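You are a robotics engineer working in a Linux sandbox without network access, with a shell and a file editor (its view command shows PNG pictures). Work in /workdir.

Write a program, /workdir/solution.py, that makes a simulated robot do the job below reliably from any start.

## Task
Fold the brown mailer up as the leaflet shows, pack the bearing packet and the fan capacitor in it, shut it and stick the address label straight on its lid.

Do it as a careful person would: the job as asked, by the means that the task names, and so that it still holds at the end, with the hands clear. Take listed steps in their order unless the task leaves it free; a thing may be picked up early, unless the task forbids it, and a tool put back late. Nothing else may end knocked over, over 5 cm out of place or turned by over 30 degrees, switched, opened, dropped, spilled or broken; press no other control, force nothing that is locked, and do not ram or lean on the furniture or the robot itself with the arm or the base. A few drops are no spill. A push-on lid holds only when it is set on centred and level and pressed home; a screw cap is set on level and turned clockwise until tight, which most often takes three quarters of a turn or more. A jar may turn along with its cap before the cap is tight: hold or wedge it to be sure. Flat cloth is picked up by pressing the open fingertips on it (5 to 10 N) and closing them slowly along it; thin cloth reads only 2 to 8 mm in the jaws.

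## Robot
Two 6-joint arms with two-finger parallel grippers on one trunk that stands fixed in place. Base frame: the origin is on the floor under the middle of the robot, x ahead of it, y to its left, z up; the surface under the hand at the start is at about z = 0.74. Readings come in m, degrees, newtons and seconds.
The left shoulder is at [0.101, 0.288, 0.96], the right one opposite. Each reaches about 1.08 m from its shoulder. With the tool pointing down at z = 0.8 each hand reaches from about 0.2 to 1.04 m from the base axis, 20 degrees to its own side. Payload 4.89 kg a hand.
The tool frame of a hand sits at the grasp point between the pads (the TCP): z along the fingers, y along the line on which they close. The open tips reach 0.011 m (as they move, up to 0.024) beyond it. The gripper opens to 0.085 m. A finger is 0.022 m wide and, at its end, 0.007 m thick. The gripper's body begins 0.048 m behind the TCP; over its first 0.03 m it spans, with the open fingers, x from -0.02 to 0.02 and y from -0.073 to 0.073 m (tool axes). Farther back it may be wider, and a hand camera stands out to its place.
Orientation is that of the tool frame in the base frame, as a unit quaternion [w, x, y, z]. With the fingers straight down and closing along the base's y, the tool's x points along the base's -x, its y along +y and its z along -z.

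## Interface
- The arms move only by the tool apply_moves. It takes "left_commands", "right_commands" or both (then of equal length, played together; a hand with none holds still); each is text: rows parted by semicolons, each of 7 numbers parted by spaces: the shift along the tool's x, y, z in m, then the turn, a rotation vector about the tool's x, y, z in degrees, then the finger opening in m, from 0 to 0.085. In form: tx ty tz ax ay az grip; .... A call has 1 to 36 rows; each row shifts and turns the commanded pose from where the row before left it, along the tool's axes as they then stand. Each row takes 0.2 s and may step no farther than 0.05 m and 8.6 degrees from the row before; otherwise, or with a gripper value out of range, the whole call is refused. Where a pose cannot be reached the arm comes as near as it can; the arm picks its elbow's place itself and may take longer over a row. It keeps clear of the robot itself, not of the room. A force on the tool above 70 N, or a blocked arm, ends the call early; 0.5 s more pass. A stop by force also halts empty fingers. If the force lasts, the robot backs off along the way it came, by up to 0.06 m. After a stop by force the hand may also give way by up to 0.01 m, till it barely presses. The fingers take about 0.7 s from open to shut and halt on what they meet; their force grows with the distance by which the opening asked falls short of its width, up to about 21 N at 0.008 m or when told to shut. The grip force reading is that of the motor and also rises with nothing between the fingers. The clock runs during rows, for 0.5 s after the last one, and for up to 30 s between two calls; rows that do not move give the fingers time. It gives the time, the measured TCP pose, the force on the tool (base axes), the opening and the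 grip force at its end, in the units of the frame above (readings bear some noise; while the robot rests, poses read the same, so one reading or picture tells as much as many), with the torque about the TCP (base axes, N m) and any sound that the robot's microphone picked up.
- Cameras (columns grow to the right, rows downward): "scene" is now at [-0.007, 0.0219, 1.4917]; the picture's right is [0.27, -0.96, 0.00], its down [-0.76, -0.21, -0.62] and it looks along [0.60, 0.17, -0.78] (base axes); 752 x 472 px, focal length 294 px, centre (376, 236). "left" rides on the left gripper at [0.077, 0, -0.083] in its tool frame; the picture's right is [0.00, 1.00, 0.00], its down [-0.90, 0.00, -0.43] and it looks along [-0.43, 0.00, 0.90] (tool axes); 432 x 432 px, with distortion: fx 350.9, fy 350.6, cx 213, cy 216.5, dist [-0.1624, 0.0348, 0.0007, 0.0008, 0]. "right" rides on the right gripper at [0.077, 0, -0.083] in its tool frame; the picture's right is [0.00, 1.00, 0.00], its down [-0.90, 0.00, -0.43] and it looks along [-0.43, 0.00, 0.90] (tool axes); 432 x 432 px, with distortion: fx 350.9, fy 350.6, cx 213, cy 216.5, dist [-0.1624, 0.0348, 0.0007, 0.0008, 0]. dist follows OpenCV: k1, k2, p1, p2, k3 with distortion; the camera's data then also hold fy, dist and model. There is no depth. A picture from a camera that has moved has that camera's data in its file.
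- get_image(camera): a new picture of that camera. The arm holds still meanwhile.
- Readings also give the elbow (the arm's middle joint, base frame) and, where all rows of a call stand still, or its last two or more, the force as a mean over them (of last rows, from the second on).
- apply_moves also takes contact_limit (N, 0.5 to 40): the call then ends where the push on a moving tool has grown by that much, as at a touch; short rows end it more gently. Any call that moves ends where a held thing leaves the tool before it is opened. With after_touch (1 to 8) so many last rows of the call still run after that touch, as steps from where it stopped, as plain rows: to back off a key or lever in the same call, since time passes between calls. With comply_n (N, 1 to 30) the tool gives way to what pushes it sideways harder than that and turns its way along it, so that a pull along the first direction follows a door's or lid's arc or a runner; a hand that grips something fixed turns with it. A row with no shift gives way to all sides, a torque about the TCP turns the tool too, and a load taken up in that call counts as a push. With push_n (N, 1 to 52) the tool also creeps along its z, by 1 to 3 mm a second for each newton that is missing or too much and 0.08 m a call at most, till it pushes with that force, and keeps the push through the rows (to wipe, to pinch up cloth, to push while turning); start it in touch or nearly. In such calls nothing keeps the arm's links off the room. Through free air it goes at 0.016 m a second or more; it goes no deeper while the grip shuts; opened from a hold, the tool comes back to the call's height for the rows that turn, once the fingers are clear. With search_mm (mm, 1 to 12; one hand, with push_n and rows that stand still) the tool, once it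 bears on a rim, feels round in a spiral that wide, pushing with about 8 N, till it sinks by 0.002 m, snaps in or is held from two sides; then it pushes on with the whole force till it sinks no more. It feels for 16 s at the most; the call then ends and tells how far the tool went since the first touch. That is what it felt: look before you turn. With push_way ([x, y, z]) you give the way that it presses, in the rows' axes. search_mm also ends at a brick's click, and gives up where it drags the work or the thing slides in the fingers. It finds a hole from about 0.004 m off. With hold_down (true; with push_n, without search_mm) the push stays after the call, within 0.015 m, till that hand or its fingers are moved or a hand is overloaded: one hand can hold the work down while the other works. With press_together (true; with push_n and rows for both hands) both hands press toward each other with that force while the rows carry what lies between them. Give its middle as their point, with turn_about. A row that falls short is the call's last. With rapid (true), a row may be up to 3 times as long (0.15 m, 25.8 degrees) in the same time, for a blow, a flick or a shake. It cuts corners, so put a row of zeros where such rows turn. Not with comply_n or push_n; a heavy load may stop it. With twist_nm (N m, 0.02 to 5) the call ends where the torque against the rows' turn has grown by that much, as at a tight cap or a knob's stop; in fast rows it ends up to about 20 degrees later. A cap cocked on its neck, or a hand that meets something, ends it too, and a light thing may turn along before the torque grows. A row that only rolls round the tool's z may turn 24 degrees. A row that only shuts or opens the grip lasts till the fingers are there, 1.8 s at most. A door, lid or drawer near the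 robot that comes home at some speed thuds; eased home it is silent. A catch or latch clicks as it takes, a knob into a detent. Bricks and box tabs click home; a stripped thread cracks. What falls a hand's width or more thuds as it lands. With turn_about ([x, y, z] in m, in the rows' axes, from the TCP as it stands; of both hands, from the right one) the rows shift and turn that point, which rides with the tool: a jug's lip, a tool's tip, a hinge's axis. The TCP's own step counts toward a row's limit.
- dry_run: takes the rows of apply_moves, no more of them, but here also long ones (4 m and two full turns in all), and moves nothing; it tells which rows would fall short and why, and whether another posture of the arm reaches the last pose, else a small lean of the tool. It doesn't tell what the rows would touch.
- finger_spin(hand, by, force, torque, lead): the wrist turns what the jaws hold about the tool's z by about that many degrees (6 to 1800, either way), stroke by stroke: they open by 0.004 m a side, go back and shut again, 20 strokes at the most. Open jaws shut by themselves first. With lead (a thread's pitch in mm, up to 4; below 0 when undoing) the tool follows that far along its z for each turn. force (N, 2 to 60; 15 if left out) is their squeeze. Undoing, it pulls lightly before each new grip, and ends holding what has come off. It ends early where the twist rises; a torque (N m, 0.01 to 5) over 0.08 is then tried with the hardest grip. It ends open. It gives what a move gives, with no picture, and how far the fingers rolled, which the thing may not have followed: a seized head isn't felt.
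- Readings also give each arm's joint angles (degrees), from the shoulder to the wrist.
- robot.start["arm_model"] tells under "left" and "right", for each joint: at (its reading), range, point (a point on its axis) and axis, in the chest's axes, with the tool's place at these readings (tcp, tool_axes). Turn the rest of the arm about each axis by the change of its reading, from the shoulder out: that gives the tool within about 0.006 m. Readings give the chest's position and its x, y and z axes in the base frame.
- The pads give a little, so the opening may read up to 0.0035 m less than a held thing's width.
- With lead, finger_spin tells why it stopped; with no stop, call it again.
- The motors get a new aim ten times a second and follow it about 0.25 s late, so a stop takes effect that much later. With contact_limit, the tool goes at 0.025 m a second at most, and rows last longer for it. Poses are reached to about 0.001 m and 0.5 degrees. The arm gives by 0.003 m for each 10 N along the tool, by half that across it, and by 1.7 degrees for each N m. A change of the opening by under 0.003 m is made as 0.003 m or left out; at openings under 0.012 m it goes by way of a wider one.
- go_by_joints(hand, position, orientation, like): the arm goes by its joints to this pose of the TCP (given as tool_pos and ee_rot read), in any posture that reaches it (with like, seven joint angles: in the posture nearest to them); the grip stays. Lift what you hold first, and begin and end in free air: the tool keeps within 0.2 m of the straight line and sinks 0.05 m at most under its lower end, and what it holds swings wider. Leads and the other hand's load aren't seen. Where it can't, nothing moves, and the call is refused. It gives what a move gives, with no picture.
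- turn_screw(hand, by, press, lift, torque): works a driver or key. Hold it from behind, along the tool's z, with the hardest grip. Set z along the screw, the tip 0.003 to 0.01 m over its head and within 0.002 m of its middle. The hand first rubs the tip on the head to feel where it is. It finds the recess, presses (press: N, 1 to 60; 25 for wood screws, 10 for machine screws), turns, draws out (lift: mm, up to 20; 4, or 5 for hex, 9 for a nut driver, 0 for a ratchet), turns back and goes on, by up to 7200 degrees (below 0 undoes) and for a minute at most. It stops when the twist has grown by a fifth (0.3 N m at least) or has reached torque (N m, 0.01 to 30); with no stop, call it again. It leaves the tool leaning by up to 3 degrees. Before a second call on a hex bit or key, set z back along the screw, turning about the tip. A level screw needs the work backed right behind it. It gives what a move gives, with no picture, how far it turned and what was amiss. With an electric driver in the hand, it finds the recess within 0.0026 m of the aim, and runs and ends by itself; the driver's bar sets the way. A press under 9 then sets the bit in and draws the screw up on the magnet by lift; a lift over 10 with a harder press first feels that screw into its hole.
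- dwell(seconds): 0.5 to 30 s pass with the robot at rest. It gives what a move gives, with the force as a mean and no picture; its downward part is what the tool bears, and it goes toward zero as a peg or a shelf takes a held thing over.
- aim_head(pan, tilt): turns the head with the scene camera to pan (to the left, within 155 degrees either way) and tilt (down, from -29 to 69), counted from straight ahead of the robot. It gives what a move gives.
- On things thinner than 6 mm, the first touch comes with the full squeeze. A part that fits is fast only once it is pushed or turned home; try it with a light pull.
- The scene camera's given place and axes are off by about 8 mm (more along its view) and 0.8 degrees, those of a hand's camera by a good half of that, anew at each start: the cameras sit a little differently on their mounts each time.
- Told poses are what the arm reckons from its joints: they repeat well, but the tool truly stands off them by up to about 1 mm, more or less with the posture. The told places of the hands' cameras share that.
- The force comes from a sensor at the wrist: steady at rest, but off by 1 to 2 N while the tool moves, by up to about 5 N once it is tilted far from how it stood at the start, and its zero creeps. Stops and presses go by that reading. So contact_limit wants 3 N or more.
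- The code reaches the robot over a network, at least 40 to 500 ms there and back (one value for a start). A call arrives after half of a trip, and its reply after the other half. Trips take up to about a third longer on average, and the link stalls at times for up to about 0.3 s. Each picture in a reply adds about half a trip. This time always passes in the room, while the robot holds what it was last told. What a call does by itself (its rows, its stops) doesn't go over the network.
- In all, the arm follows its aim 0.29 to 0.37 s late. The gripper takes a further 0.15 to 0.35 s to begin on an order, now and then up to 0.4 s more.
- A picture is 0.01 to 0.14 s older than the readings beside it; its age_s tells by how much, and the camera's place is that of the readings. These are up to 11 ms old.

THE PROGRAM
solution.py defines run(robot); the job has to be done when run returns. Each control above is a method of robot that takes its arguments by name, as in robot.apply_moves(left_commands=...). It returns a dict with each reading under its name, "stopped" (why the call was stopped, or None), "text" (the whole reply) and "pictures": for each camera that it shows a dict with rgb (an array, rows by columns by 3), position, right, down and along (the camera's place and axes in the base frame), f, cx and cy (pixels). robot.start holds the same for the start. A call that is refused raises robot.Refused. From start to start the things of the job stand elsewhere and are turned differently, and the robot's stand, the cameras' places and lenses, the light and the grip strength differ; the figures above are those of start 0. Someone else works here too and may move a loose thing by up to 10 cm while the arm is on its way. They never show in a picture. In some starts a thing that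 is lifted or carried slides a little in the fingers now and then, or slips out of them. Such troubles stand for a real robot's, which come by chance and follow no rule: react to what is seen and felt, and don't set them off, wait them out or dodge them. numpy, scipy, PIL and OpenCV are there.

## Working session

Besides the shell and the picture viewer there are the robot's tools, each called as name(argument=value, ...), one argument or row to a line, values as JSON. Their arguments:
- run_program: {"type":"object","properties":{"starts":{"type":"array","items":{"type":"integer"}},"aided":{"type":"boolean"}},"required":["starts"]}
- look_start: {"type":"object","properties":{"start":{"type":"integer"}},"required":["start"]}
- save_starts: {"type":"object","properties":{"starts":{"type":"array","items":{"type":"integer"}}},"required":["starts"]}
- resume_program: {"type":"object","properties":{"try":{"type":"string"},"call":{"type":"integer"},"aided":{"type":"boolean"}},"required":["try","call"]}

Start 0 reads:
clock: 0.0
left_tool_pos: [0.4985, 0.4175, 0.976]
left_ee_rot: [0.0, 0.0, 1.0, 0.0]
left_contact_force: [0.0, 0.0, 0.0]
left_torque: [0.0, 0.0, 0.0]
left_grip_width: 0.0853
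left_gripper_force: 0.1
left_joint angles: [-17.5, -5.2, 0.0, 120.1, 114.9, 90.0, -17.5]
left_elbow: [0.0258, 0.4021, 1.383]
right_tool_pos: [0.643, -0.0692, 0.9845]
right_ee_rot: [-0.001, 0.0, 1.0, 0.0]
right_contact_force: [0.0, 0.0, 0.0]
right_torque: [0.0, 0.0, 0.0]
right_grip_width: 0.0853
right_gripper_force: 0.1
right_joint angles: [19.7, 26.8, 0.0, 79.9, 106.7, 89.9, 19.7]
right_elbow: [0.2379, -0.3489, 1.3392]
chest position: [0.0001, 0.0, 0.96]
chest axes: [[1.0, -0.0004, 0.0], [0.0004, 1.0, 0.0], [0.0, 0.0, 1.0]]
head pan, tilt: [15.5, 51.6]
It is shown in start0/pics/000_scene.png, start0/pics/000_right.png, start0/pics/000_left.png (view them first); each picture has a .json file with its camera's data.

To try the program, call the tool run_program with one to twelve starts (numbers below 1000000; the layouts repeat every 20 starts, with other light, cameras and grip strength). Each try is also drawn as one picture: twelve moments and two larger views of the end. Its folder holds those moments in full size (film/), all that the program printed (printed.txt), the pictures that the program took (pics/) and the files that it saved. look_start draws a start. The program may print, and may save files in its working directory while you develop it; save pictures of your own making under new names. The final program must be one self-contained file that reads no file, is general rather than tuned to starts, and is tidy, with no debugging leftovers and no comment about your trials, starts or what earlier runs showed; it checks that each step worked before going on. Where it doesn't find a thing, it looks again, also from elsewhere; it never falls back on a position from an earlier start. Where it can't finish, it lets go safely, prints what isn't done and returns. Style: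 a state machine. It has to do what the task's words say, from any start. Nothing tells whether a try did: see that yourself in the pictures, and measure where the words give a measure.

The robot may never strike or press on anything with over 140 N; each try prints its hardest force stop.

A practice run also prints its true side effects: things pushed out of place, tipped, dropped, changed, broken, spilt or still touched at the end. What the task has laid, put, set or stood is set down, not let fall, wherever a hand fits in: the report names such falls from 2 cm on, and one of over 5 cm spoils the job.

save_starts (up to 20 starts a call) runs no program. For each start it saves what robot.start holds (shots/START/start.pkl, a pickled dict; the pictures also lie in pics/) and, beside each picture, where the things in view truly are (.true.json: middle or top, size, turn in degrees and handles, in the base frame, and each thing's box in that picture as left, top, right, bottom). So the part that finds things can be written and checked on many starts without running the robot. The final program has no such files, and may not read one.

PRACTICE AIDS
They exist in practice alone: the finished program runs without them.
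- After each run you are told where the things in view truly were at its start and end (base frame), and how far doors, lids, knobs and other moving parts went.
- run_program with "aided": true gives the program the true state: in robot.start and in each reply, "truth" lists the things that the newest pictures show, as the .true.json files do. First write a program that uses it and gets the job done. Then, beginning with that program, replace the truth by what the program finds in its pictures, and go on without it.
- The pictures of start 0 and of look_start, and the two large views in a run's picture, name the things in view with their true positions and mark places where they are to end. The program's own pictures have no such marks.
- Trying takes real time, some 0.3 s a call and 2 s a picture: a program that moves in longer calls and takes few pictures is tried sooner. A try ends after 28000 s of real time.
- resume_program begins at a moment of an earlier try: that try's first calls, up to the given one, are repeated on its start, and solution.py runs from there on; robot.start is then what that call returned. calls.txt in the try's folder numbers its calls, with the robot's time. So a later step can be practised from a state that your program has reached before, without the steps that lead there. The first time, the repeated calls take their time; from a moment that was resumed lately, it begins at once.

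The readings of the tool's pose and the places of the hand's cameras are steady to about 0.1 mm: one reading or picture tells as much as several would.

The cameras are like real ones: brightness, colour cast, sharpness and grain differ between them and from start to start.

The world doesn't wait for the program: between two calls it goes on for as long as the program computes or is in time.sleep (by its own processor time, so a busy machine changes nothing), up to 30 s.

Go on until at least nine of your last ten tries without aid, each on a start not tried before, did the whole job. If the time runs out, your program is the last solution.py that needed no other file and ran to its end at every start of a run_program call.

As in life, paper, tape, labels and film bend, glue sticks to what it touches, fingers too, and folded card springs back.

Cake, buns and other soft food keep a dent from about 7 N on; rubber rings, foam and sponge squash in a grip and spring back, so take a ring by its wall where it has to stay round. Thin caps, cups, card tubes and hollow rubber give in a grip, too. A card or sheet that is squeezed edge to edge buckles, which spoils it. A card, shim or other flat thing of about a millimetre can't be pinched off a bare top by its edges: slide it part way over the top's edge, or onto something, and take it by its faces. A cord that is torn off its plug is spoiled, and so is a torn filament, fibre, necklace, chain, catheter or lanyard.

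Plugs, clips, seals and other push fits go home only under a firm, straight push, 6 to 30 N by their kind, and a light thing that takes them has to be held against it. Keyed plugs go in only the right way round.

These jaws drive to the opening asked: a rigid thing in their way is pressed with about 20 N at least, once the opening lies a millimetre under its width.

```bash
cd /workdir; ls -laR . | head -50; cat start0/pics/*.json; nproc; free -g; python3 -c "import cv2, scipy, numpy; print(cv2.__version__, scipy.__version__, numpy.__version__)"; pip list 2>/dev/null | head -50
```

```text
.:
total 16
drwxr-xr-x  4 agent agent 4096 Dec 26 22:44 .
drwxr-xr-x 22 root  root  4096 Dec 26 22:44 ..
drwxr-xr-x  2 agent agent 4096 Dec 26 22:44 pics
drwxr-xr-x  3 agent agent 4096 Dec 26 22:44 start0

./pics:
total 8
drwxr-xr-x 2 agent agent 4096 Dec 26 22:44 .
drwxr-xr-x 4 agent agent 4096 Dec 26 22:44 ..

./start0:
total 12
drwxr-xr-x 3 agent agent 4096 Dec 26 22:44 .
drwxr-xr-x 4 agent agent 4096 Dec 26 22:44 ..
drwxr-xr-x 2 agent agent 4096 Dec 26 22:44 pics

./start0/pics:
total 936
drwxr-xr-x 2 agent agent   4096 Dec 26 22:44 .
drwxr-xr-x 3 agent agent   4096 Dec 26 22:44 ..
-rw-r--r-- 1 agent agent    272 Jan  1  1970 000_left.json
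-rw-r--r-- 1 agent agent 221948 Jan  1  1970 000_left.png
-rw-r--r-- 1 agent agent    274 Jan  1  1970 000_right.json
-rw-r--r-- 1 agent agent 220791 Jan  1  1970 000_right.png
-rw-r--r-- 1 agent agent    197 Jan  1  1970 000_scene.json
-rw-r--r-- 1 agent agent 487431 Jan  1  1970 000_scene.png
{"position": [0.4209, 0.4174, 1.0598], "right": [0.0037, 1.0, 0.0009], "down": [0.902, -0.0038, 0.4317], "along": [0.4317, -0.0007, -0.902], "f": 350.9, "cx": 213.0, "cy": 216.5, "fy": 350.6, "dist": [-0.1624, 0.0348, 0.0007, 0.0008, 0], "model": "radial", "age_s": 0.032}{"position": [0.5653, -0.0687, 1.0677], "right": [0.0038, 1.0, 0.0014], "down": [0.9024, -0.004, 0.4308], "along": [0.4308, -0.0004, -0.9024], "f": 350.9, "cx": 213.0, "cy": 216.5, "fy": 350.6, "dist": [-0.1624, 0.0348, 0.0007, 0.0008, 0], "model": "radial", "age_s": 0.039}{"position": [-0.007, 0.0219, 1.4917], "right": [0.2669, -0.9637, 0.0], "down": [-0.7555, -0.2093, -0.6208], "along": [0.5983, 0.1657, -0.7839], "f": 293.8, "cx": 376.0, "cy": 236.0, "age_s": 0.03}2
               total        used        free      shared  buff/cache   available
Mem:               3           0           3           0           0           3
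Swap:              0           0           0
4.12.0 1.16.1 2.3.5
```

View /workdir/start0/pics/000_scene.png

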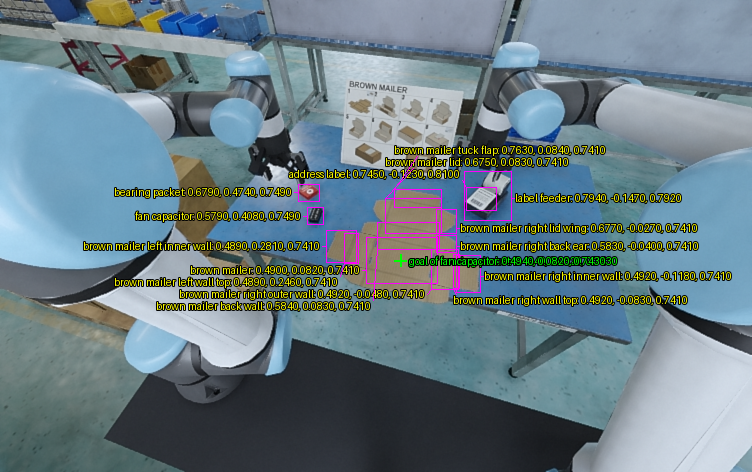

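View /workdir/start0/pics/000_right.png

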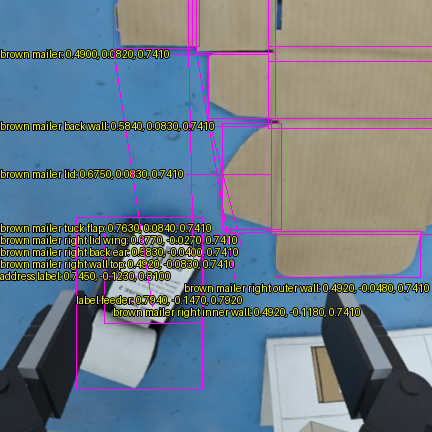

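View /workdir/start0/pics/000_left.png

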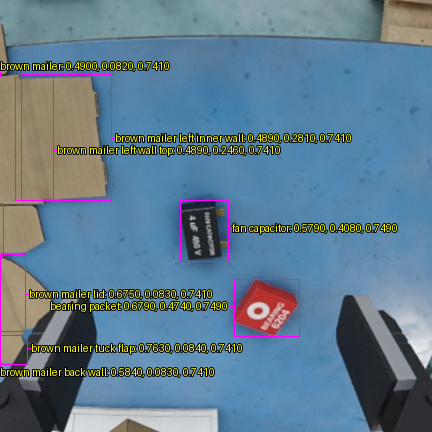

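save_starts(
  starts=[0,1,2,3,4,5,6,7,8,9,10,11,12,13,14,15,16,17,18,19],
)

```text
shots/0: start.pkl, pics/000_scene.true.json, pics/000_right.true.json, pics/000_left.true.json
shots/1: start.pkl, pics/000_scene.true.json, pics/000_right.true.json, pics/000_left.true.json
shots/2: start.pkl, pics/000_scene.true.json, pics/000_right.true.json, pics/000_left.true.json
shots/3: start.pkl, pics/000_scene.true.json, pics/000_right.true.json, pics/000_left.true.json
shots/4: start.pkl, pics/000_scene.true.json, pics/000_right.true.json, pics/000_left.true.json
shots/5: start.pkl, pics/000_scene.true.json, pics/000_right.true.json, pics/000_left.true.json
shots/6: start.pkl, pics/000_scene.true.json, pics/000_right.true.json, pics/000_left.true.json
shots/7: start.pkl, pics/000_scene.true.json, pics/000_right.true.json, pics/000_left.true.json
shots/8: start.pkl, pics/000_scene.true.json, pics/000_right.true.json, pics/000_left.true.json
shots/9: start.pkl, pics/000_scene.true.json, pics/000_right.true.json, pics/000_left.true.json
shots/10: start.pkl, pics/000_scene.true.json, pics/000_right.true.json, pics/000_left.true.json
shots/11: start.pkl, pics/000_scene.true.json, pics/000_right.true.json, pics/000_left.true.json
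shots/12: start.pkl, pics/000_scene.true.json, pics/000_right.true.json, pics/000_left.true.json
shots/13: start.pkl, pics/000_scene.true.json, pics/000_right.true.json, pics/000_left.true.json
shots/14: start.pkl, pics/000_scene.true.json, pics/000_right.true.json, pics/000_left.true.json
shots/15: start.pkl, pics/000_scene.true.json, pics/000_right.true.json, pics/000_left.true.json
shots/16: start.pkl, pics/000_scene.true.json, pics/000_right.true.json, pics/000_left.true.json
shots/17: start.pkl, pics/000_scene.true.json, pics/000_right.true.json, pics/000_left.true.json
shots/18: start.pkl, pics/000_scene.true.json, pics/000_right.true.json, pics/000_left.true.json
shots/19: start.pkl, pics/000_scene.true.json, pics/000_right.true.json, pics/000_left.true.json
```

look_start(
  start=1,
)

```text
clock: 0.0
left_tool_pos: [0.589, 0.4119, 0.9945]
left_ee_rot: [0.0, 0.001, 1.0, 0.0]
left_contact_force: [0.0, 0.0, 0.0]
left_torque: [0.0, 0.0, 0.0]
left_grip_width: 0.0853
left_gripper_force: 0.1
left_joint angles: [-13.8, 6.4, 0.0, 105.4, 111.8, 90.0, -13.9]
left_elbow: [0.1081, 0.425, 1.3821]
right_tool_pos: [0.6342, -0.1245, 1.0271]
right_ee_rot: [-0.001, 0.0, 1.0, 0.0]
right_contact_force: [0.0, 0.0, 0.0]
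right_torque: [0.0, 0.0, 0.0]
right_grip_width: 0.0853
right_gripper_force: 0.1
right_joint angles: [15.3, 20.7, 0.0, 82.3, 103.0, 90.0, 15.2]
right_elbow: [0.2029, -0.3741, 1.3578]
chest position: [0.0001, -0.0001, 0.9601]
chest axes: [[1.0, -0.0004, 0.0], [0.0004, 1.0, 0.0], [0.0, 0.0, 1.0]]
head pan, tilt: [9.9, 49.1]
pictures: runs/002_start1/pics/000_scene.png, runs/002_start1/pics/000_right.png, runs/002_start1/pics/000_left.png
```

```bash
cd /workdir; ls shots/0 shots/0/pics; python3 -c "
import json
for c in ['scene','left','right']:
    d=json.load(open(f'shots/0/pics/000_{c}.true.json'))
    print(c)
    for t in (d if isinstance(d,list) else d.items()): print(t)
"; python3 -c "
import pickle
d=pickle.load(open('shots/0/start.pkl','rb'))
for k,v in d.items():
    if k=='pictures':
        for c,p in v.items(): print(c,{a:(b if a!='rgb' else b.shape) for a,b in p.items()})
    else: print(k,repr(v))
"
```

```text
shots/0:
pics
start.pkl

shots/0/pics:
000_left.json
000_left.png
000_left.true.json
000_right.json
000_right.png
000_right.true.json
000_scene.json
000_scene.png
000_scene.true.json
scene
('time_s', 0.0)
('things', [{'name': 'brown mailer', 'centre': [0.49, 0.082, 0.741], 'size': [0.196, 0.123, 0.003], 'yaw': -89.0, 'tilt': 0, 'foot_top_z': [0.74, 0.743], 'box': [366, 237, 437, 283]}, {'name': 'bearing packet', 'centre': [0.679, 0.474, 0.749], 'size': [0.052, 0.052, 0.018], 'yaw': 154.0, 'tilt': 0, 'foot_top_z': [0.74, 0.758], 'box': [298, 184, 319, 201]}, {'name': 'brown mailer inside', 'top': [0.494, 0.082, 0.743], 'size': [0.152, 0.096], 'yaw': -89.0}, {'name': 'fan capacitor', 'centre': [0.579, 0.408, 0.749], 'size': [0.056, 0.041, 0.019], 'yaw': 7.0, 'tilt': 0, 'foot_top_z': [0.74, 0.759], 'box': [307, 207, 323, 224]}, {'name': 'address label',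 'centre': [0.745, -0.123, 0.81], 'size': [0.06, 0.09, 0.0], 'yaw': -117.0, 'tilt': 0, 'foot_top_z': [0.809, 0.811], 'box': [466, 187, 496, 210]}, {'name': 'brown mailer right lid wing', 'centre': [0.677, -0.027, 0.741], 'handles': [[0.69, -0.049, 0.741]], 'moves': 'turns', 'axis': [-1.0, -0.01, 0.0], 'pivot': [0.674, -0.004, 0.741], 'now': 0.0, 'shut_open': [90.0, 0.0], 'box': [436, 209, 456, 233]}, {'name': 'brown mailer right back ear', 'centre': [0.583, -0.04, 0.741], 'handles': [[0.58, -0.062, 0.741]], 'moves': 'turns', 'axis': [-1.0, -0.01, 0.0], 'pivot': [0.585, -0.012, 0.741], 'now': 0.0, 'shut_open': [90.0, 0.0], 'box': [436, 235, 456, 252]}, {'name': 'brown mailer left inner wall', 'centre': [0.489, 0.281, 0.741], 'handles': [[0.488, 0.304, 0.741]], 'moves': 'turns', 'axis': [1.0, 0.01, 0.0], 'pivot': [0.489, 0.25, 0.741], 'now': 0.0, 'shut_open': [90.0, 0.0], 'box': [326, 230, 356, 262]}, {'name': 'label feeder', 'centre': [0.794, -0.147, 0.792], 'size': [0.09, 0.15, 0.104], 'yaw': -117.0, 'tilt': 0, 'foot_top_z': [0.74, 0.844], 'box': [464, 171, 511, 220]}, {'name': 'brown mailer right wall top', 'centre': [0.492, -0.083, 0.741], 'moves': 'turns', 'axis': [-1.0, -0.01, 0.0], 'pivot': [0.492, -0.08, 0.741], 'now': 0.0, 'shut_open': [90.0, 0.0], 'box': [453, 254, 459, 288]}, {'name': 'brown mailer right outer wall', 'centre': [0.492, -0.048, 0.741], 'moves': 'turns', 'axis': [-1.0, -0.01, 0.0], 'pivot': [0.491, -0.017, 0.741], 'now': 0.0, 'shut_open': [90.0, 0.0], 'box': [431, 249, 458, 289]}, {'name': 'brown mailer lid', 'centre': [0.675, 0.083, 0.741], 'moves': 'turns', 'axis': [0.01, -1.0, 0.0], 'pivot': [0.615, 0.083, 0.741], 'now': -0.0, 'shut_open': [90.0, 0.0], 'box': [385, 198, 441, 233]}, {'name': 'brown mailer right inner wall', 'centre': [0.492, -0.118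, 0.741], 'handles': [[0.493, -0.141, 0.741]], 'moves': 'turns', 'axis': [-1.0, -0.01, 0.0], 'pivot': [0.492, -0.086, 0.741], 'now': 0.0, 'shut_open': [90.0, 0.0], 'box': [456, 255, 480, 292]}, {'name': 'brown mailer left wall top', 'centre': [0.489, 0.246, 0.741], 'moves': 'turns', 'axis': [1.0, 0.01, 0.0], 'pivot': [0.489, 0.243, 0.741], 'now': 0.0, 'shut_open': [90.0, 0.0], 'box': [344, 233, 358, 263]}, {'name': 'brown mailer back wall', 'centre': [0.584, 0.083, 0.741], 'moves': 'turns', 'axis': [0.01, -1.0, 0.0], 'pivot': [0.552, 0.082, 0.741], 'now': -0.0, 'shut_open': [90.0, 0.0], 'box': [377, 222, 439, 249]}, {'name': 'brown mailer tuck flap', 'centre': [0.763, 0.084, 0.741], 'handles': [[0.783, 0.084, 0.741]], 'moves': 'turns', 'axis': [0.01, -1.0, 0.0], 'pivot': [0.735, 0.084, 0.741], 'now': -0.0, 'shut_open': [90.0, 0.0], 'box': [394, 189, 441, 207]}])
left
('time_s', 0.0)
('things', [{'name': 'brown mailer', 'centre': [0.49, 0.082, 0.741], 'size': [0.196, 0.123, 0.003], 'yaw': -89.0, 'tilt': 0, 'foot_top_z': [0.74, 0.743], 'box': [-21, 172, -11, 204]}, {'name': 'bearing packet', 'centre': [0.679, 0.474, 0.749], 'size': [0.052, 0.052, 0.018], 'yaw': 154.0, 'tilt': 0, 'foot_top_z': [0.74, 0.758], 'box': [234, 279, 299, 336]}, {'name': 'brown mailer inside', 'top': [0.494, 0.082, 0.743], 'size': [0.152, 0.096], 'yaw': -89.0}, {'name': 'fan capacitor', 'centre': [0.579, 0.408, 0.749], 'size': [0.056, 0.041, 0.019], 'yaw': 7.0, 'tilt': 0, 'foot_top_z': [0.74, 0.759], 'box': [180, 200, 228, 261]}, {'name': 'address label', 'centre': [0.745, -0.123, 0.81], 'size': [0.06, 0.09, 0.0], 'yaw': -117.0, 'tilt': 0, 'foot_top_z': [0.809, 0.811]}, {'name': 'brown mailer right lid wing', 'centre': [0.677, -0.027, 0.741], 'handles': [[0.69, -0.049, 0.741]], 'moves': 'turns', 'axis':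 [-1.0, -0.01, 0.0], 'pivot': [0.674, -0.004, 0.741], 'now': 0.0, 'shut_open': [90.0, 0.0]}, {'name': 'brown mailer right back ear', 'centre': [0.583, -0.04, 0.741], 'handles': [[0.58, -0.062, 0.741]], 'moves': 'turns', 'axis': [-1.0, -0.01, 0.0], 'pivot': [0.585, -0.012, 0.741], 'now': 0.0, 'shut_open': [90.0, 0.0]}, {'name': 'brown mailer left inner wall', 'centre': [0.489, 0.281, 0.741], 'handles': [[0.488, 0.304, 0.741]], 'moves': 'turns', 'axis': [1.0, 0.01, 0.0], 'pivot': [0.489, 0.25, 0.741], 'now': 0.0, 'shut_open': [90.0, 0.0], 'box': [21, 74, 111, 200]}, {'name': 'label feeder', 'centre': [0.794, -0.147, 0.792], 'size': [0.09, 0.15, 0.104], 'yaw': -117.0, 'tilt': 0, 'foot_top_z': [0.74, 0.844]}, {'name': 'brown mailer right wall top', 'centre': [0.492, -0.083, 0.741], 'moves': 'turns', 'axis': [-1.0, -0.01, 0.0], 'pivot': [0.492, -0.08, 0.741], 'now': 0.0, 'shut_open': [90.0, 0.0]}, {'name': 'brown mailer right outer wall', 'centre': [0.492, -0.048, 0.741], 'moves': 'turns', 'axis': [-1.0, -0.01, 0.0], 'pivot': [0.491, -0.017, 0.741], 'now': 0.0, 'shut_open': [90.0, 0.0]}, {'name': 'brown mailer lid', 'centre': [0.675, 0.083, 0.741], 'moves': 'turns', 'axis': [0.01, -1.0, 0.0], 'pivot': [0.615, 0.083, 0.741], 'now': -0.0, 'shut_open': [90.0, 0.0], 'box': [-21, 254, 25, 335]}, {'name': 'brown mailer right inner wall', 'centre': [0.492, -0.118, 0.741], 'handles': [[0.493, -0.141, 0.741]], 'moves': 'turns', 'axis': [-1.0, -0.01, 0.0], 'pivot': [0.492, -0.086, 0.741], 'now': 0.0, 'shut_open': [90.0, 0.0]}, {'name': 'brown mailer left wall top', 'centre': [0.489, 0.246, 0.741], 'moves': 'turns', 'axis': [1.0, 0.01, 0.0], 'pivot': [0.489, 0.243, 0.741], 'now': 0.0, 'shut_open': [90.0, 0.0], 'box': [15, 77, 53, 200]}, {'name': 'brown mailer back wall', 'centre': [0.584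, 0.083, 0.741], 'moves': 'turns', 'axis': [0.01, -1.0, 0.0], 'pivot': [0.552, 0.082, 0.741], 'now': -0.0, 'shut_open': [90.0, 0.0], 'box': [-21, 203, 3, 256]}, {'name': 'brown mailer tuck flap', 'centre': [0.763, 0.084, 0.741], 'handles': [[0.783, 0.084, 0.741]], 'moves': 'turns', 'axis': [0.01, -1.0, 0.0], 'pivot': [0.735, 0.084, 0.741], 'now': -0.0, 'shut_open': [90.0, 0.0], 'box': [-17, 331, 27, 364]}])
right
('time_s', 0.0)
('things', [{'name': 'brown mailer', 'centre': [0.49, 0.082, 0.741], 'size': [0.196, 0.123, 0.003], 'yaw': -89.0, 'tilt': 0, 'foot_top_z': [0.74, 0.743], 'box': [268, -17, 441, 61]}, {'name': 'bearing packet', 'centre': [0.679, 0.474, 0.749], 'size': [0.052, 0.052, 0.018], 'yaw': 154.0, 'tilt': 0, 'foot_top_z': [0.74, 0.758]}, {'name': 'brown mailer inside', 'top': [0.494, 0.082, 0.743], 'size': [0.152, 0.096], 'yaw': -89.0}, {'name': 'fan capacitor', 'centre': [0.579, 0.408, 0.749], 'size': [0.056, 0.041, 0.019], 'yaw': 7.0, 'tilt': 0, 'foot_top_z': [0.74, 0.759]}, {'name': 'address label', 'centre': [0.745, -0.123, 0.81], 'size': [0.06, 0.09, 0.0], 'yaw': -117.0, 'tilt': 0, 'foot_top_z': [0.809, 0.811], 'box': [104, 225, 203, 323]}, {'name': 'brown mailer right lid wing', 'centre': [0.677, -0.027, 0.741], 'handles': [[0.69, -0.049, 0.741]], 'moves': 'turns', 'axis': [-1.0, -0.01, 0.0], 'pivot': [0.674, -0.004, 0.741], 'now': 0.0, 'shut_open': [90.0, 0.0], 'box': [222, 123, 281, 229]}, {'name': 'brown mailer right back ear', 'centre': [0.583, -0.04, 0.741], 'handles': [[0.58, -0.062, 0.741]], 'moves': 'turns', 'axis': [-1.0, -0.01, 0.0], 'pivot': [0.585, -0.012, 0.741], 'now': 0.0, 'shut_open': [90.0, 0.0], 'box': [208, 52, 275, 118]}, {'name': 'brown mailer left inner wall', 'centre': [0.489, 0.281, 0.741], 'handles': [[0.488, 0.304, 0.741]], 'moves':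 'turns', 'axis': [1.0, 0.01, 0.0], 'pivot': [0.489, 0.25, 0.741], 'now': 0.0, 'shut_open': [90.0, 0.0]}, {'name': 'label feeder', 'centre': [0.794, -0.147, 0.792], 'size': [0.09, 0.15, 0.104], 'yaw': -117.0, 'tilt': 0, 'foot_top_z': [0.74, 0.844], 'box': [76, 217, 202, 389]}, {'name': 'brown mailer right wall top', 'centre': [0.492, -0.083, 0.741], 'moves': 'turns', 'axis': [-1.0, -0.01, 0.0], 'pivot': [0.492, -0.08, 0.741], 'now': 0.0, 'shut_open': [90.0, 0.0], 'box': [188, -17, 199, 46]}, {'name': 'brown mailer right outer wall', 'centre': [0.492, -0.048, 0.741], 'moves': 'turns', 'axis': [-1.0, -0.01, 0.0], 'pivot': [0.491, -0.017, 0.741], 'now': 0.0, 'shut_open': [90.0, 0.0], 'box': [196, -17, 275, 52]}, {'name': 'brown mailer lid', 'centre': [0.675, 0.083, 0.741], 'moves': 'turns', 'axis': [0.01, -1.0, 0.0], 'pivot': [0.615, 0.083, 0.741], 'now': -0.0, 'shut_open': [90.0, 0.0], 'box': [271, 118, 448, 234]}, {'name': 'brown mailer right inner wall', 'centre': [0.492, -0.118, 0.741], 'handles': [[0.493, -0.141, 0.741]], 'moves': 'turns', 'axis': [-1.0, -0.01, 0.0], 'pivot': [0.492, -0.086, 0.741], 'now': 0.0, 'shut_open': [90.0, 0.0], 'box': [113, -17, 192, 48]}, {'name': 'brown mailer left wall top', 'centre': [0.489, 0.246, 0.741], 'moves': 'turns', 'axis': [1.0, 0.01, 0.0], 'pivot': [0.489, 0.243, 0.741], 'now': 0.0, 'shut_open': [90.0, 0.0]}, {'name': 'brown mailer back wall', 'centre': [0.584, 0.083, 0.741], 'moves': 'turns', 'axis': [0.01, -1.0, 0.0], 'pivot': [0.552, 0.082, 0.741], 'now': -0.0, 'shut_open': [90.0, 0.0], 'box': [268, 46, 446, 128]}, {'name': 'brown mailer tuck flap', 'centre': [0.763, 0.084, 0.741], 'handles': [[0.783, 0.084, 0.741]], 'moves': 'turns', 'axis': [0.01, -1.0, 0.0], 'pivot': [0.735, 0.084, 0.741], 'now': -0.0, 'shut_open': [90.0, 0.0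], 'box': [275, 231, 420, 277]}])
stopped None
text 'clock: 0.0\nleft_tool_pos: [0.4985, 0.4175, 0.976]\nleft_ee_rot: [0.0, 0.0, 1.0, 0.0]\nleft_contact_force: [0.0, 0.0, 0.0]\nleft_torque: [0.0, 0.0, 0.0]\nleft_grip_width: 0.0853\nleft_gripper_force: 0.1\nleft_joint angles: [-17.5, -5.2, 0.0, 120.1, 114.9, 90.0, -17.5]\nleft_elbow: [0.0258, 0.4021, 1.383]\nright_tool_pos: [0.643, -0.0692, 0.9845]\nright_ee_rot: [-0.001, 0.0, 1.0, 0.0]\nright_contact_force: [0.0, 0.0, 0.0]\nright_torque: [0.0, 0.0, 0.0]\nright_grip_width: 0.0853\nright_gripper_force: 0.1\nright_joint angles: [19.7, 26.8, 0.0, 79.9, 106.7, 89.9, 19.7]\nright_elbow: [0.2379, -0.3489, 1.3392]\nchest position: [0.0001, 0.0, 0.96]\nchest axes: [[1.0, -0.0004, 0.0], [0.0004, 1.0, 0.0], [0.0, 0.0, 1.0]]\nhead pan, tilt: [15.5, 51.6]'
clock 0.0
left_tool_pos [0.4985, 0.4175, 0.976]
left_ee_rot [0.0, 0.0, 1.0, 0.0]
left_contact_force [0.0, 0.0, 0.0]
left_torque [0.0, 0.0, 0.0]
left_grip_width 0.0853
left_gripper_force 0.1
left_joint angles [-17.5, -5.2, 0.0, 120.1, 114.9, 90.0, -17.5]
left_elbow [0.0258, 0.4021, 1.383]
right_tool_pos [0.643, -0.0692, 0.9845]
right_ee_rot [-0.001, 0.0, 1.0, 0.0]
right_contact_force [0.0, 0.0, 0.0]
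right_torque [0.0, 0.0, 0.0]
right_grip_width 0.0853
right_gripper_force 0.1
right_joint angles [19.7, 26.8, 0.0, 79.9, 106.7, 89.9, 19.7]
right_elbow [0.2379, -0.3489, 1.3392]
chest position [0.0001, 0.0, 0.96]
chest axes [[1.0, -0.0004, 0.0], [0.0004, 1.0, 0.0], [0.0, 0.0, 1.0]]
head pan, tilt [15.5, 51.6]
scene {'position': array([-0.007 ,  0.0219,  1.4917]), 'right': array([ 0.2669, -0.9637,  0.    ]), 'down': array([-0.7555, -0.2093, -0.6208]), 'along': array([ 0.5983,  0.1657, -0.7839]), 'f': 293.8, 'cx': 376.0, 'cy': 236.0, 'age_s': 0.03, 'rgb': (472, 752, 3)}
right {'position': array([ 0.5653, -0.0687,  1.0677]), 'right': array([0.0038, 1.    , 0.0014]), 'down': array([ 0.9024, -0.004 ,  0.4308]), 'along': array([ 4.308e-01, -4.000e-04, -9.024e-01]), 'f': 350.9, 'cx': 213.0, 'cy': 216.5, 'fy': 350.6, 'dist': array([-0.1624,  0.0348,  0.0007,  0.0008,  0.    ]), 'model': 'radial', 'age_s': 0.039, 'rgb': (432, 432, 3)}
left {'position': array([0.4209, 0.4174, 1.0598]), 'right': array([3.7e-03, 1.0e+00, 9.0e-04]), 'down': array([ 0.902 , -0.0038,  0.4317]), 'along': array([ 4.317e-01, -7.000e-04, -9.020e-01]), 'f': 350.9, 'cx': 213.0, 'cy': 216.5, 'fy': 350.6, 'dist': array([-0.1624,  0.0348,  0.0007,  0.0008,  0.    ]), 'model': 'radial', 'age_s': 0.032, 'rgb': (432, 432, 3)}
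arm_model {'left': {'at': [-17.51, -5.17, 0.0, 120.08, 114.92, 90.01, -17.5], 'range': [[-170.0, 170.0], [-95.0, 112.0], [0.0, 0.0], [2.0, 164.0], [-66.0, 273.0], [-170.0, 170.0], [-175.0, 175.0]], 'point': [[0.06, 0.42, 0.0], [0.1015, 0.2884, 0.0], [0.1015, 0.2884, 0.0], [0.0256, 0.4018, 0.4233], [0.3647, 0.5088, 0.2582], [0.4029, 0.3876, 0.2582], [0.4982, 0.4177, 0.1582]], 'axis': [[0.0, 0.0, -1.0], [-0.3008, 0.9537, 0.0], [0.0, 0.0, 0.0], [-0.3008, 0.9537, 0.0], [0.3008, -0.9537, 0.0], [0.9537, 0.3008, 0.0001], [-0.0001, -0.0001, 1.0]], 'slides': [False, False, False, False, False, False, False], 'tcp': [0.4983, 0.4178, 0.0161], 'tool_axes': [[-1.0, -0.0001, -0.0001], [-0.0001, 1.0, 0.0001], [0.0001, 0.0001, -1.0]]}, 'right': {'at': [19.68, 26.81, 0.0, 79.92, 106.69, 89.94, 19.68], 'range': [[-170.0, 170.0], [-95.0, 112.0], [0.0, 0.0], [2.0, 164.0], [-66.0, 273.0], [-170.0, 170.0], [-175.0, 175.0]], 'point': [[0.06, -0.42, 0.0], [0.0135, -0.2901, 0.0], [0.0135, -0.2901, 0.0], [0.2381, -0.3488, 0.3793], [0.5916, -0.2224, 0.2665], [0.5488, -0.1028, 0.2665], [0.6429, -0.069, 0.1664]], 'axis': [[0.0, 0.0, 1.0], [-0.3368, 0.9416, 0.0], [0.0, 0.0, 0.0], [-0.3368, 0.9416, 0.0], [0.3368, -0.9416, 0.0], [-0.9416, -0.3368, 0.0006], [-0.001, 0.0008, -1.0]], 'slides': [False, False, False, False, False, False, False], 'tcp': [0.6427, -0.0689, 0.0244], 'tool_axes': [[-1.0, -0.0001, 0.001], [-0.0001, 1.0, 0.0008], [-0.001, 0.0008, -1.0]]}}
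```

View /workdir/runs/002_start1/pics/000_scene.png

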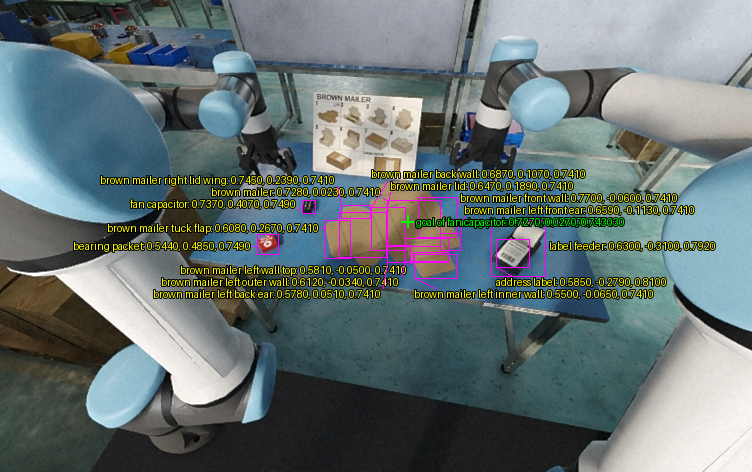

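```bash
cd /workdir; mkdir -p dev; cat > dev/ov.py <<'E'
import pickle, json, numpy as np, cv2
ims=[]
for s in range(20):
    d=pickle.load(open(f'shots/{s}/start.pkl','rb'))
    p=d['pictures']['scene']
    im=p['rgb'][60:340,180:620].copy()
    cv2.putText(im,str(s),(5,20),0,0.7,(255,255,0),2)
    ims.append(im)
    t=json.load(open(f'shots/{s}/pics/000_scene.true.json'))['things']
    T={x['name']:x for x in t}
    def g(n): 
        x=T.get(n); return None if x is None else (x['centre'],x.get('size'),x.get('yaw'))
    print(s,g('brown mailer'),'\n   ',g('bearing packet'),g('fan capacitor'),'\n   ',g('label feeder'),g('address label'), [n for n in T if 'mailer' not in n and n not in('bearing packet','fan capacitor','label feeder','address label')])
for k in range(2):
    rows=[np.hstack(ims[k*12+i*3:k*12+i*3+3]+[np.zeros_like(ims[0])]*(3-len(ims[k*12+i*3:k*12+i*3+3]))) for i in range(4) if k*12+i*3<20]
    cv2.imwrite(f'dev/ov{k}.png',np.vstack(rows)[:,:,::-1])
E
python3 dev/ov.py
```

```text
0 ([0.49, 0.082, 0.741], [0.196, 0.123, 0.003], -89.0) 
    ([0.679, 0.474, 0.749], [0.052, 0.052, 0.018], 154.0) ([0.579, 0.408, 0.749], [0.056, 0.041, 0.019], 7.0) 
    ([0.794, -0.147, 0.792], [0.09, 0.15, 0.104], -117.0) ([0.745, -0.123, 0.81], [0.06, 0.09, 0.0], -117.0) []
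1 ([0.728, 0.023, 0.741], [0.196, 0.123, 0.003], 26.0) 
    ([0.544, 0.485, 0.749], [0.052, 0.052, 0.018], 132.0) ([0.737, 0.407, 0.749], [0.056, 0.041, 0.019], -172.0) 
    ([0.63, -0.31, 0.792], [0.09, 0.15, 0.104], -124.0) ([0.585, -0.279, 0.81], [0.06, 0.09, 0.0], -124.0) []
2 ([0.589, 0.108, 0.741], [0.196, 0.123, 0.003], 167.0) 
    ([0.444, 0.358, 0.749], [0.052, 0.052, 0.018], 59.0) ([0.431, 0.257, 0.749], [0.056, 0.041, 0.019], -53.0) 
    ([0.765, -0.23, 0.792], [0.09, 0.15, 0.104], -126.0) ([0.721, -0.198, 0.81], [0.06, 0.09, 0.0], -126.0) []
3 ([0.717, 0.12, 0.741], [0.196, 0.123, 0.003], -171.0) 
    ([0.726, 0.363, 0.749], [0.052, 0.052, 0.018], 16.0) ([0.606, 0.441, 0.749], [0.056, 0.041, 0.019], -56.0) 
    ([0.613, -0.227, 0.792], [0.09, 0.15, 0.104], -69.0) ([0.562, -0.246, 0.81], [0.06, 0.09, 0.0], -69.0) []
4 ([0.741, 0.093, 0.741], [0.196, 0.123, 0.003], -165.0) 
    ([0.665, 0.408, 0.749], [0.052, 0.052, 0.018], -1.0) ([0.781, 0.328, 0.749], [0.056, 0.041, 0.019], 121.0) 
    ([0.85, -0.294, 0.792], [0.09, 0.15, 0.104], -127.0) ([0.806, -0.261, 0.81], [0.06, 0.09, 0.0], -127.0) []
5 ([0.65, 0.256, 0.741], [0.196, 0.123, 0.003], -100.0) 
    ([0.669, 0.552, 0.749], [0.052, 0.052, 0.018], -132.0) ([0.881, 0.46, 0.749], [0.056, 0.041, 0.019], 125.0) 
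    ([0.847, -0.144, 0.792], [0.09, 0.15, 0.104], -97.0) ([0.792, -0.137, 0.81], [0.06, 0.09, 0.0], -97.0) []
6 ([0.563, 0.084, 0.741], [0.196, 0.123, 0.003], -29.0) 
    ([0.451, 0.319, 0.749], [0.052, 0.052, 0.018], -131.0) ([0.552, 0.485, 0.749], [0.056, 0.041, 0.019], 167.0) 
    ([0.565, -0.278, 0.792], [0.09, 0.15, 0.104], -82.0) ([0.51, -0.286, 0.81], [0.06, 0.09, 0.0], -82.0) []
7 ([0.665, -0.043, 0.741], [0.196, 0.123, 0.003], -73.0) 
    ([0.923, 0.271, 0.749], [0.052, 0.052, 0.018], -76.0) ([0.816, 0.325, 0.749], [0.056, 0.041, 0.019], 50.0) 
    None ([0.926, -0.406, 0.81], [0.06, 0.09, 0.0], -61.0) []
8 ([0.635, 0.062, 0.741], [0.196, 0.123, 0.003], -103.0) 
    ([0.93, 0.15, 0.749], [0.052, 0.052, 0.018], -27.0) ([0.868, 0.31, 0.749], [0.056, 0.041, 0.019], -43.0) 
    ([0.88, -0.23, 0.792], [0.09, 0.15, 0.104], -87.0) ([0.825, -0.233, 0.81], [0.06, 0.09, 0.0], -87.0) []
9 ([0.722, -0.057, 0.741], [0.196, 0.123, 0.003], -56.0) 
    ([0.668, 0.227, 0.749], [0.052, 0.052, 0.018], 20.0) ([0.869, 0.235, 0.749], [0.056, 0.041, 0.019], -149.0) 
    ([0.766, -0.466, 0.792], [0.09, 0.15, 0.104], -80.0) ([0.711, -0.475, 0.81], [0.06, 0.09, 0.0], -80.0) []
10 ([0.713, 0.056, 0.741], [0.196, 0.123, 0.003], -124.0) 
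    ([0.62, 0.395, 0.749], [0.052, 0.052, 0.018], 1.0) ([0.784, 0.376, 0.749], [0.056, 0.041, 0.019], 58.0) 
    None ([0.882, -0.254, 0.81], [0.06, 0.09, 0.0], -64.0) []
11 ([0.603, 0.013, 0.741], [0.196, 0.123, 0.003], -73.0) 
    ([0.604, 0.372, 0.749], [0.052, 0.052, 0.018], -109.0) ([0.642, 0.256, 0.749], [0.056, 0.041, 0.019], -84.0) 
    None ([0.807, -0.191, 0.81], [0.06, 0.09, 0.0], -68.0) []
12 ([0.654, 0.074, 0.741], [0.196, 0.123, 0.003], 127.0) 
    ([0.764, 0.315, 0.749], [0.052, 0.052, 0.018], 51.0) ([0.621, 0.412, 0.749], [0.056, 0.041, 0.019], -149.0) 
    ([0.656, -0.278, 0.792], [0.09, 0.15, 0.104], -82.0) ([0.601, -0.286, 0.81], [0.06, 0.09, 0.0], -82.0) []
13 ([0.624, 0.017, 0.741], [0.196, 0.123, 0.003], -64.0) 
    ([0.633, 0.322, 0.749], [0.052, 0.052, 0.018], -167.0) ([0.78, 0.321, 0.749], [0.056, 0.041, 0.019], 145.0) 
    ([0.785, -0.245, 0.792], [0.09, 0.15, 0.104], -60.0) ([0.737, -0.273, 0.81], [0.06, 0.09, 0.0], -60.0) []
14 ([0.699, -0.147, 0.741], [0.196, 0.123, 0.003], 73.0) 
    ([0.567, 0.123, 0.749], [0.052, 0.052, 0.018], 88.0) ([0.724, 0.217, 0.749], [0.056, 0.041, 0.019], -34.0) 
    None ([0.809, -0.424, 0.81], [0.06, 0.09, 0.0], -83.0) []
15 ([0.631, 0.03, 0.741], [0.196, 0.123, 0.003], -115.0) 
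    ([0.618, 0.33, 0.749], [0.052, 0.052, 0.018], -152.0) ([0.727, 0.376, 0.749], [0.056, 0.041, 0.019], 120.0) 
    ([0.803, -0.272, 0.792], [0.09, 0.15, 0.104], -81.0) ([0.748, -0.281, 0.81], [0.06, 0.09, 0.0], -81.0) []
16 ([0.718, -0.102, 0.741], [0.196, 0.123, 0.003], -97.0) 
    ([0.605, 0.19, 0.749], [0.052, 0.052, 0.018], -152.0) ([0.733, 0.326, 0.749], [0.056, 0.041, 0.019], 32.0) 
    ([0.816, -0.395, 0.792], [0.09, 0.15, 0.104], -67.0) ([0.766, -0.416, 0.81], [0.06, 0.09, 0.0], -67.0) []
17 ([0.611, 0.143, 0.741], [0.196, 0.123, 0.003], -161.0) 
    ([0.751, 0.313, 0.749], [0.052, 0.052, 0.018], -2.0) ([0.623, 0.372, 0.749], [0.056, 0.041, 0.019], 75.0) 
    ([0.767, -0.244, 0.792], [0.09, 0.15, 0.104], -121.0) ([0.72, -0.216, 0.81], [0.06, 0.09, 0.0], -121.0) []
18 ([0.614, 0.072, 0.741], [0.196, 0.123, 0.003], -123.0) 
    ([0.538, 0.375, 0.749], [0.052, 0.052, 0.018], 17.0) ([0.644, 0.333, 0.749], [0.056, 0.041, 0.019], -66.0) 
    None ([0.789, -0.25, 0.81], [0.06, 0.09, 0.0], -100.0) []
19 ([0.581, 0.209, 0.741], [0.196, 0.123, 0.003], -78.0) 
    ([0.721, 0.434, 0.749], [0.052, 0.052, 0.018], 15.0) ([0.624, 0.496, 0.749], [0.056, 0.041, 0.019], 103.0) 
    ([0.648, -0.211, 0.792], [0.09, 0.15, 0.104], -113.0) ([0.598, -0.19, 0.81], [0.06, 0.09, 0.0], -113.0) []
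```

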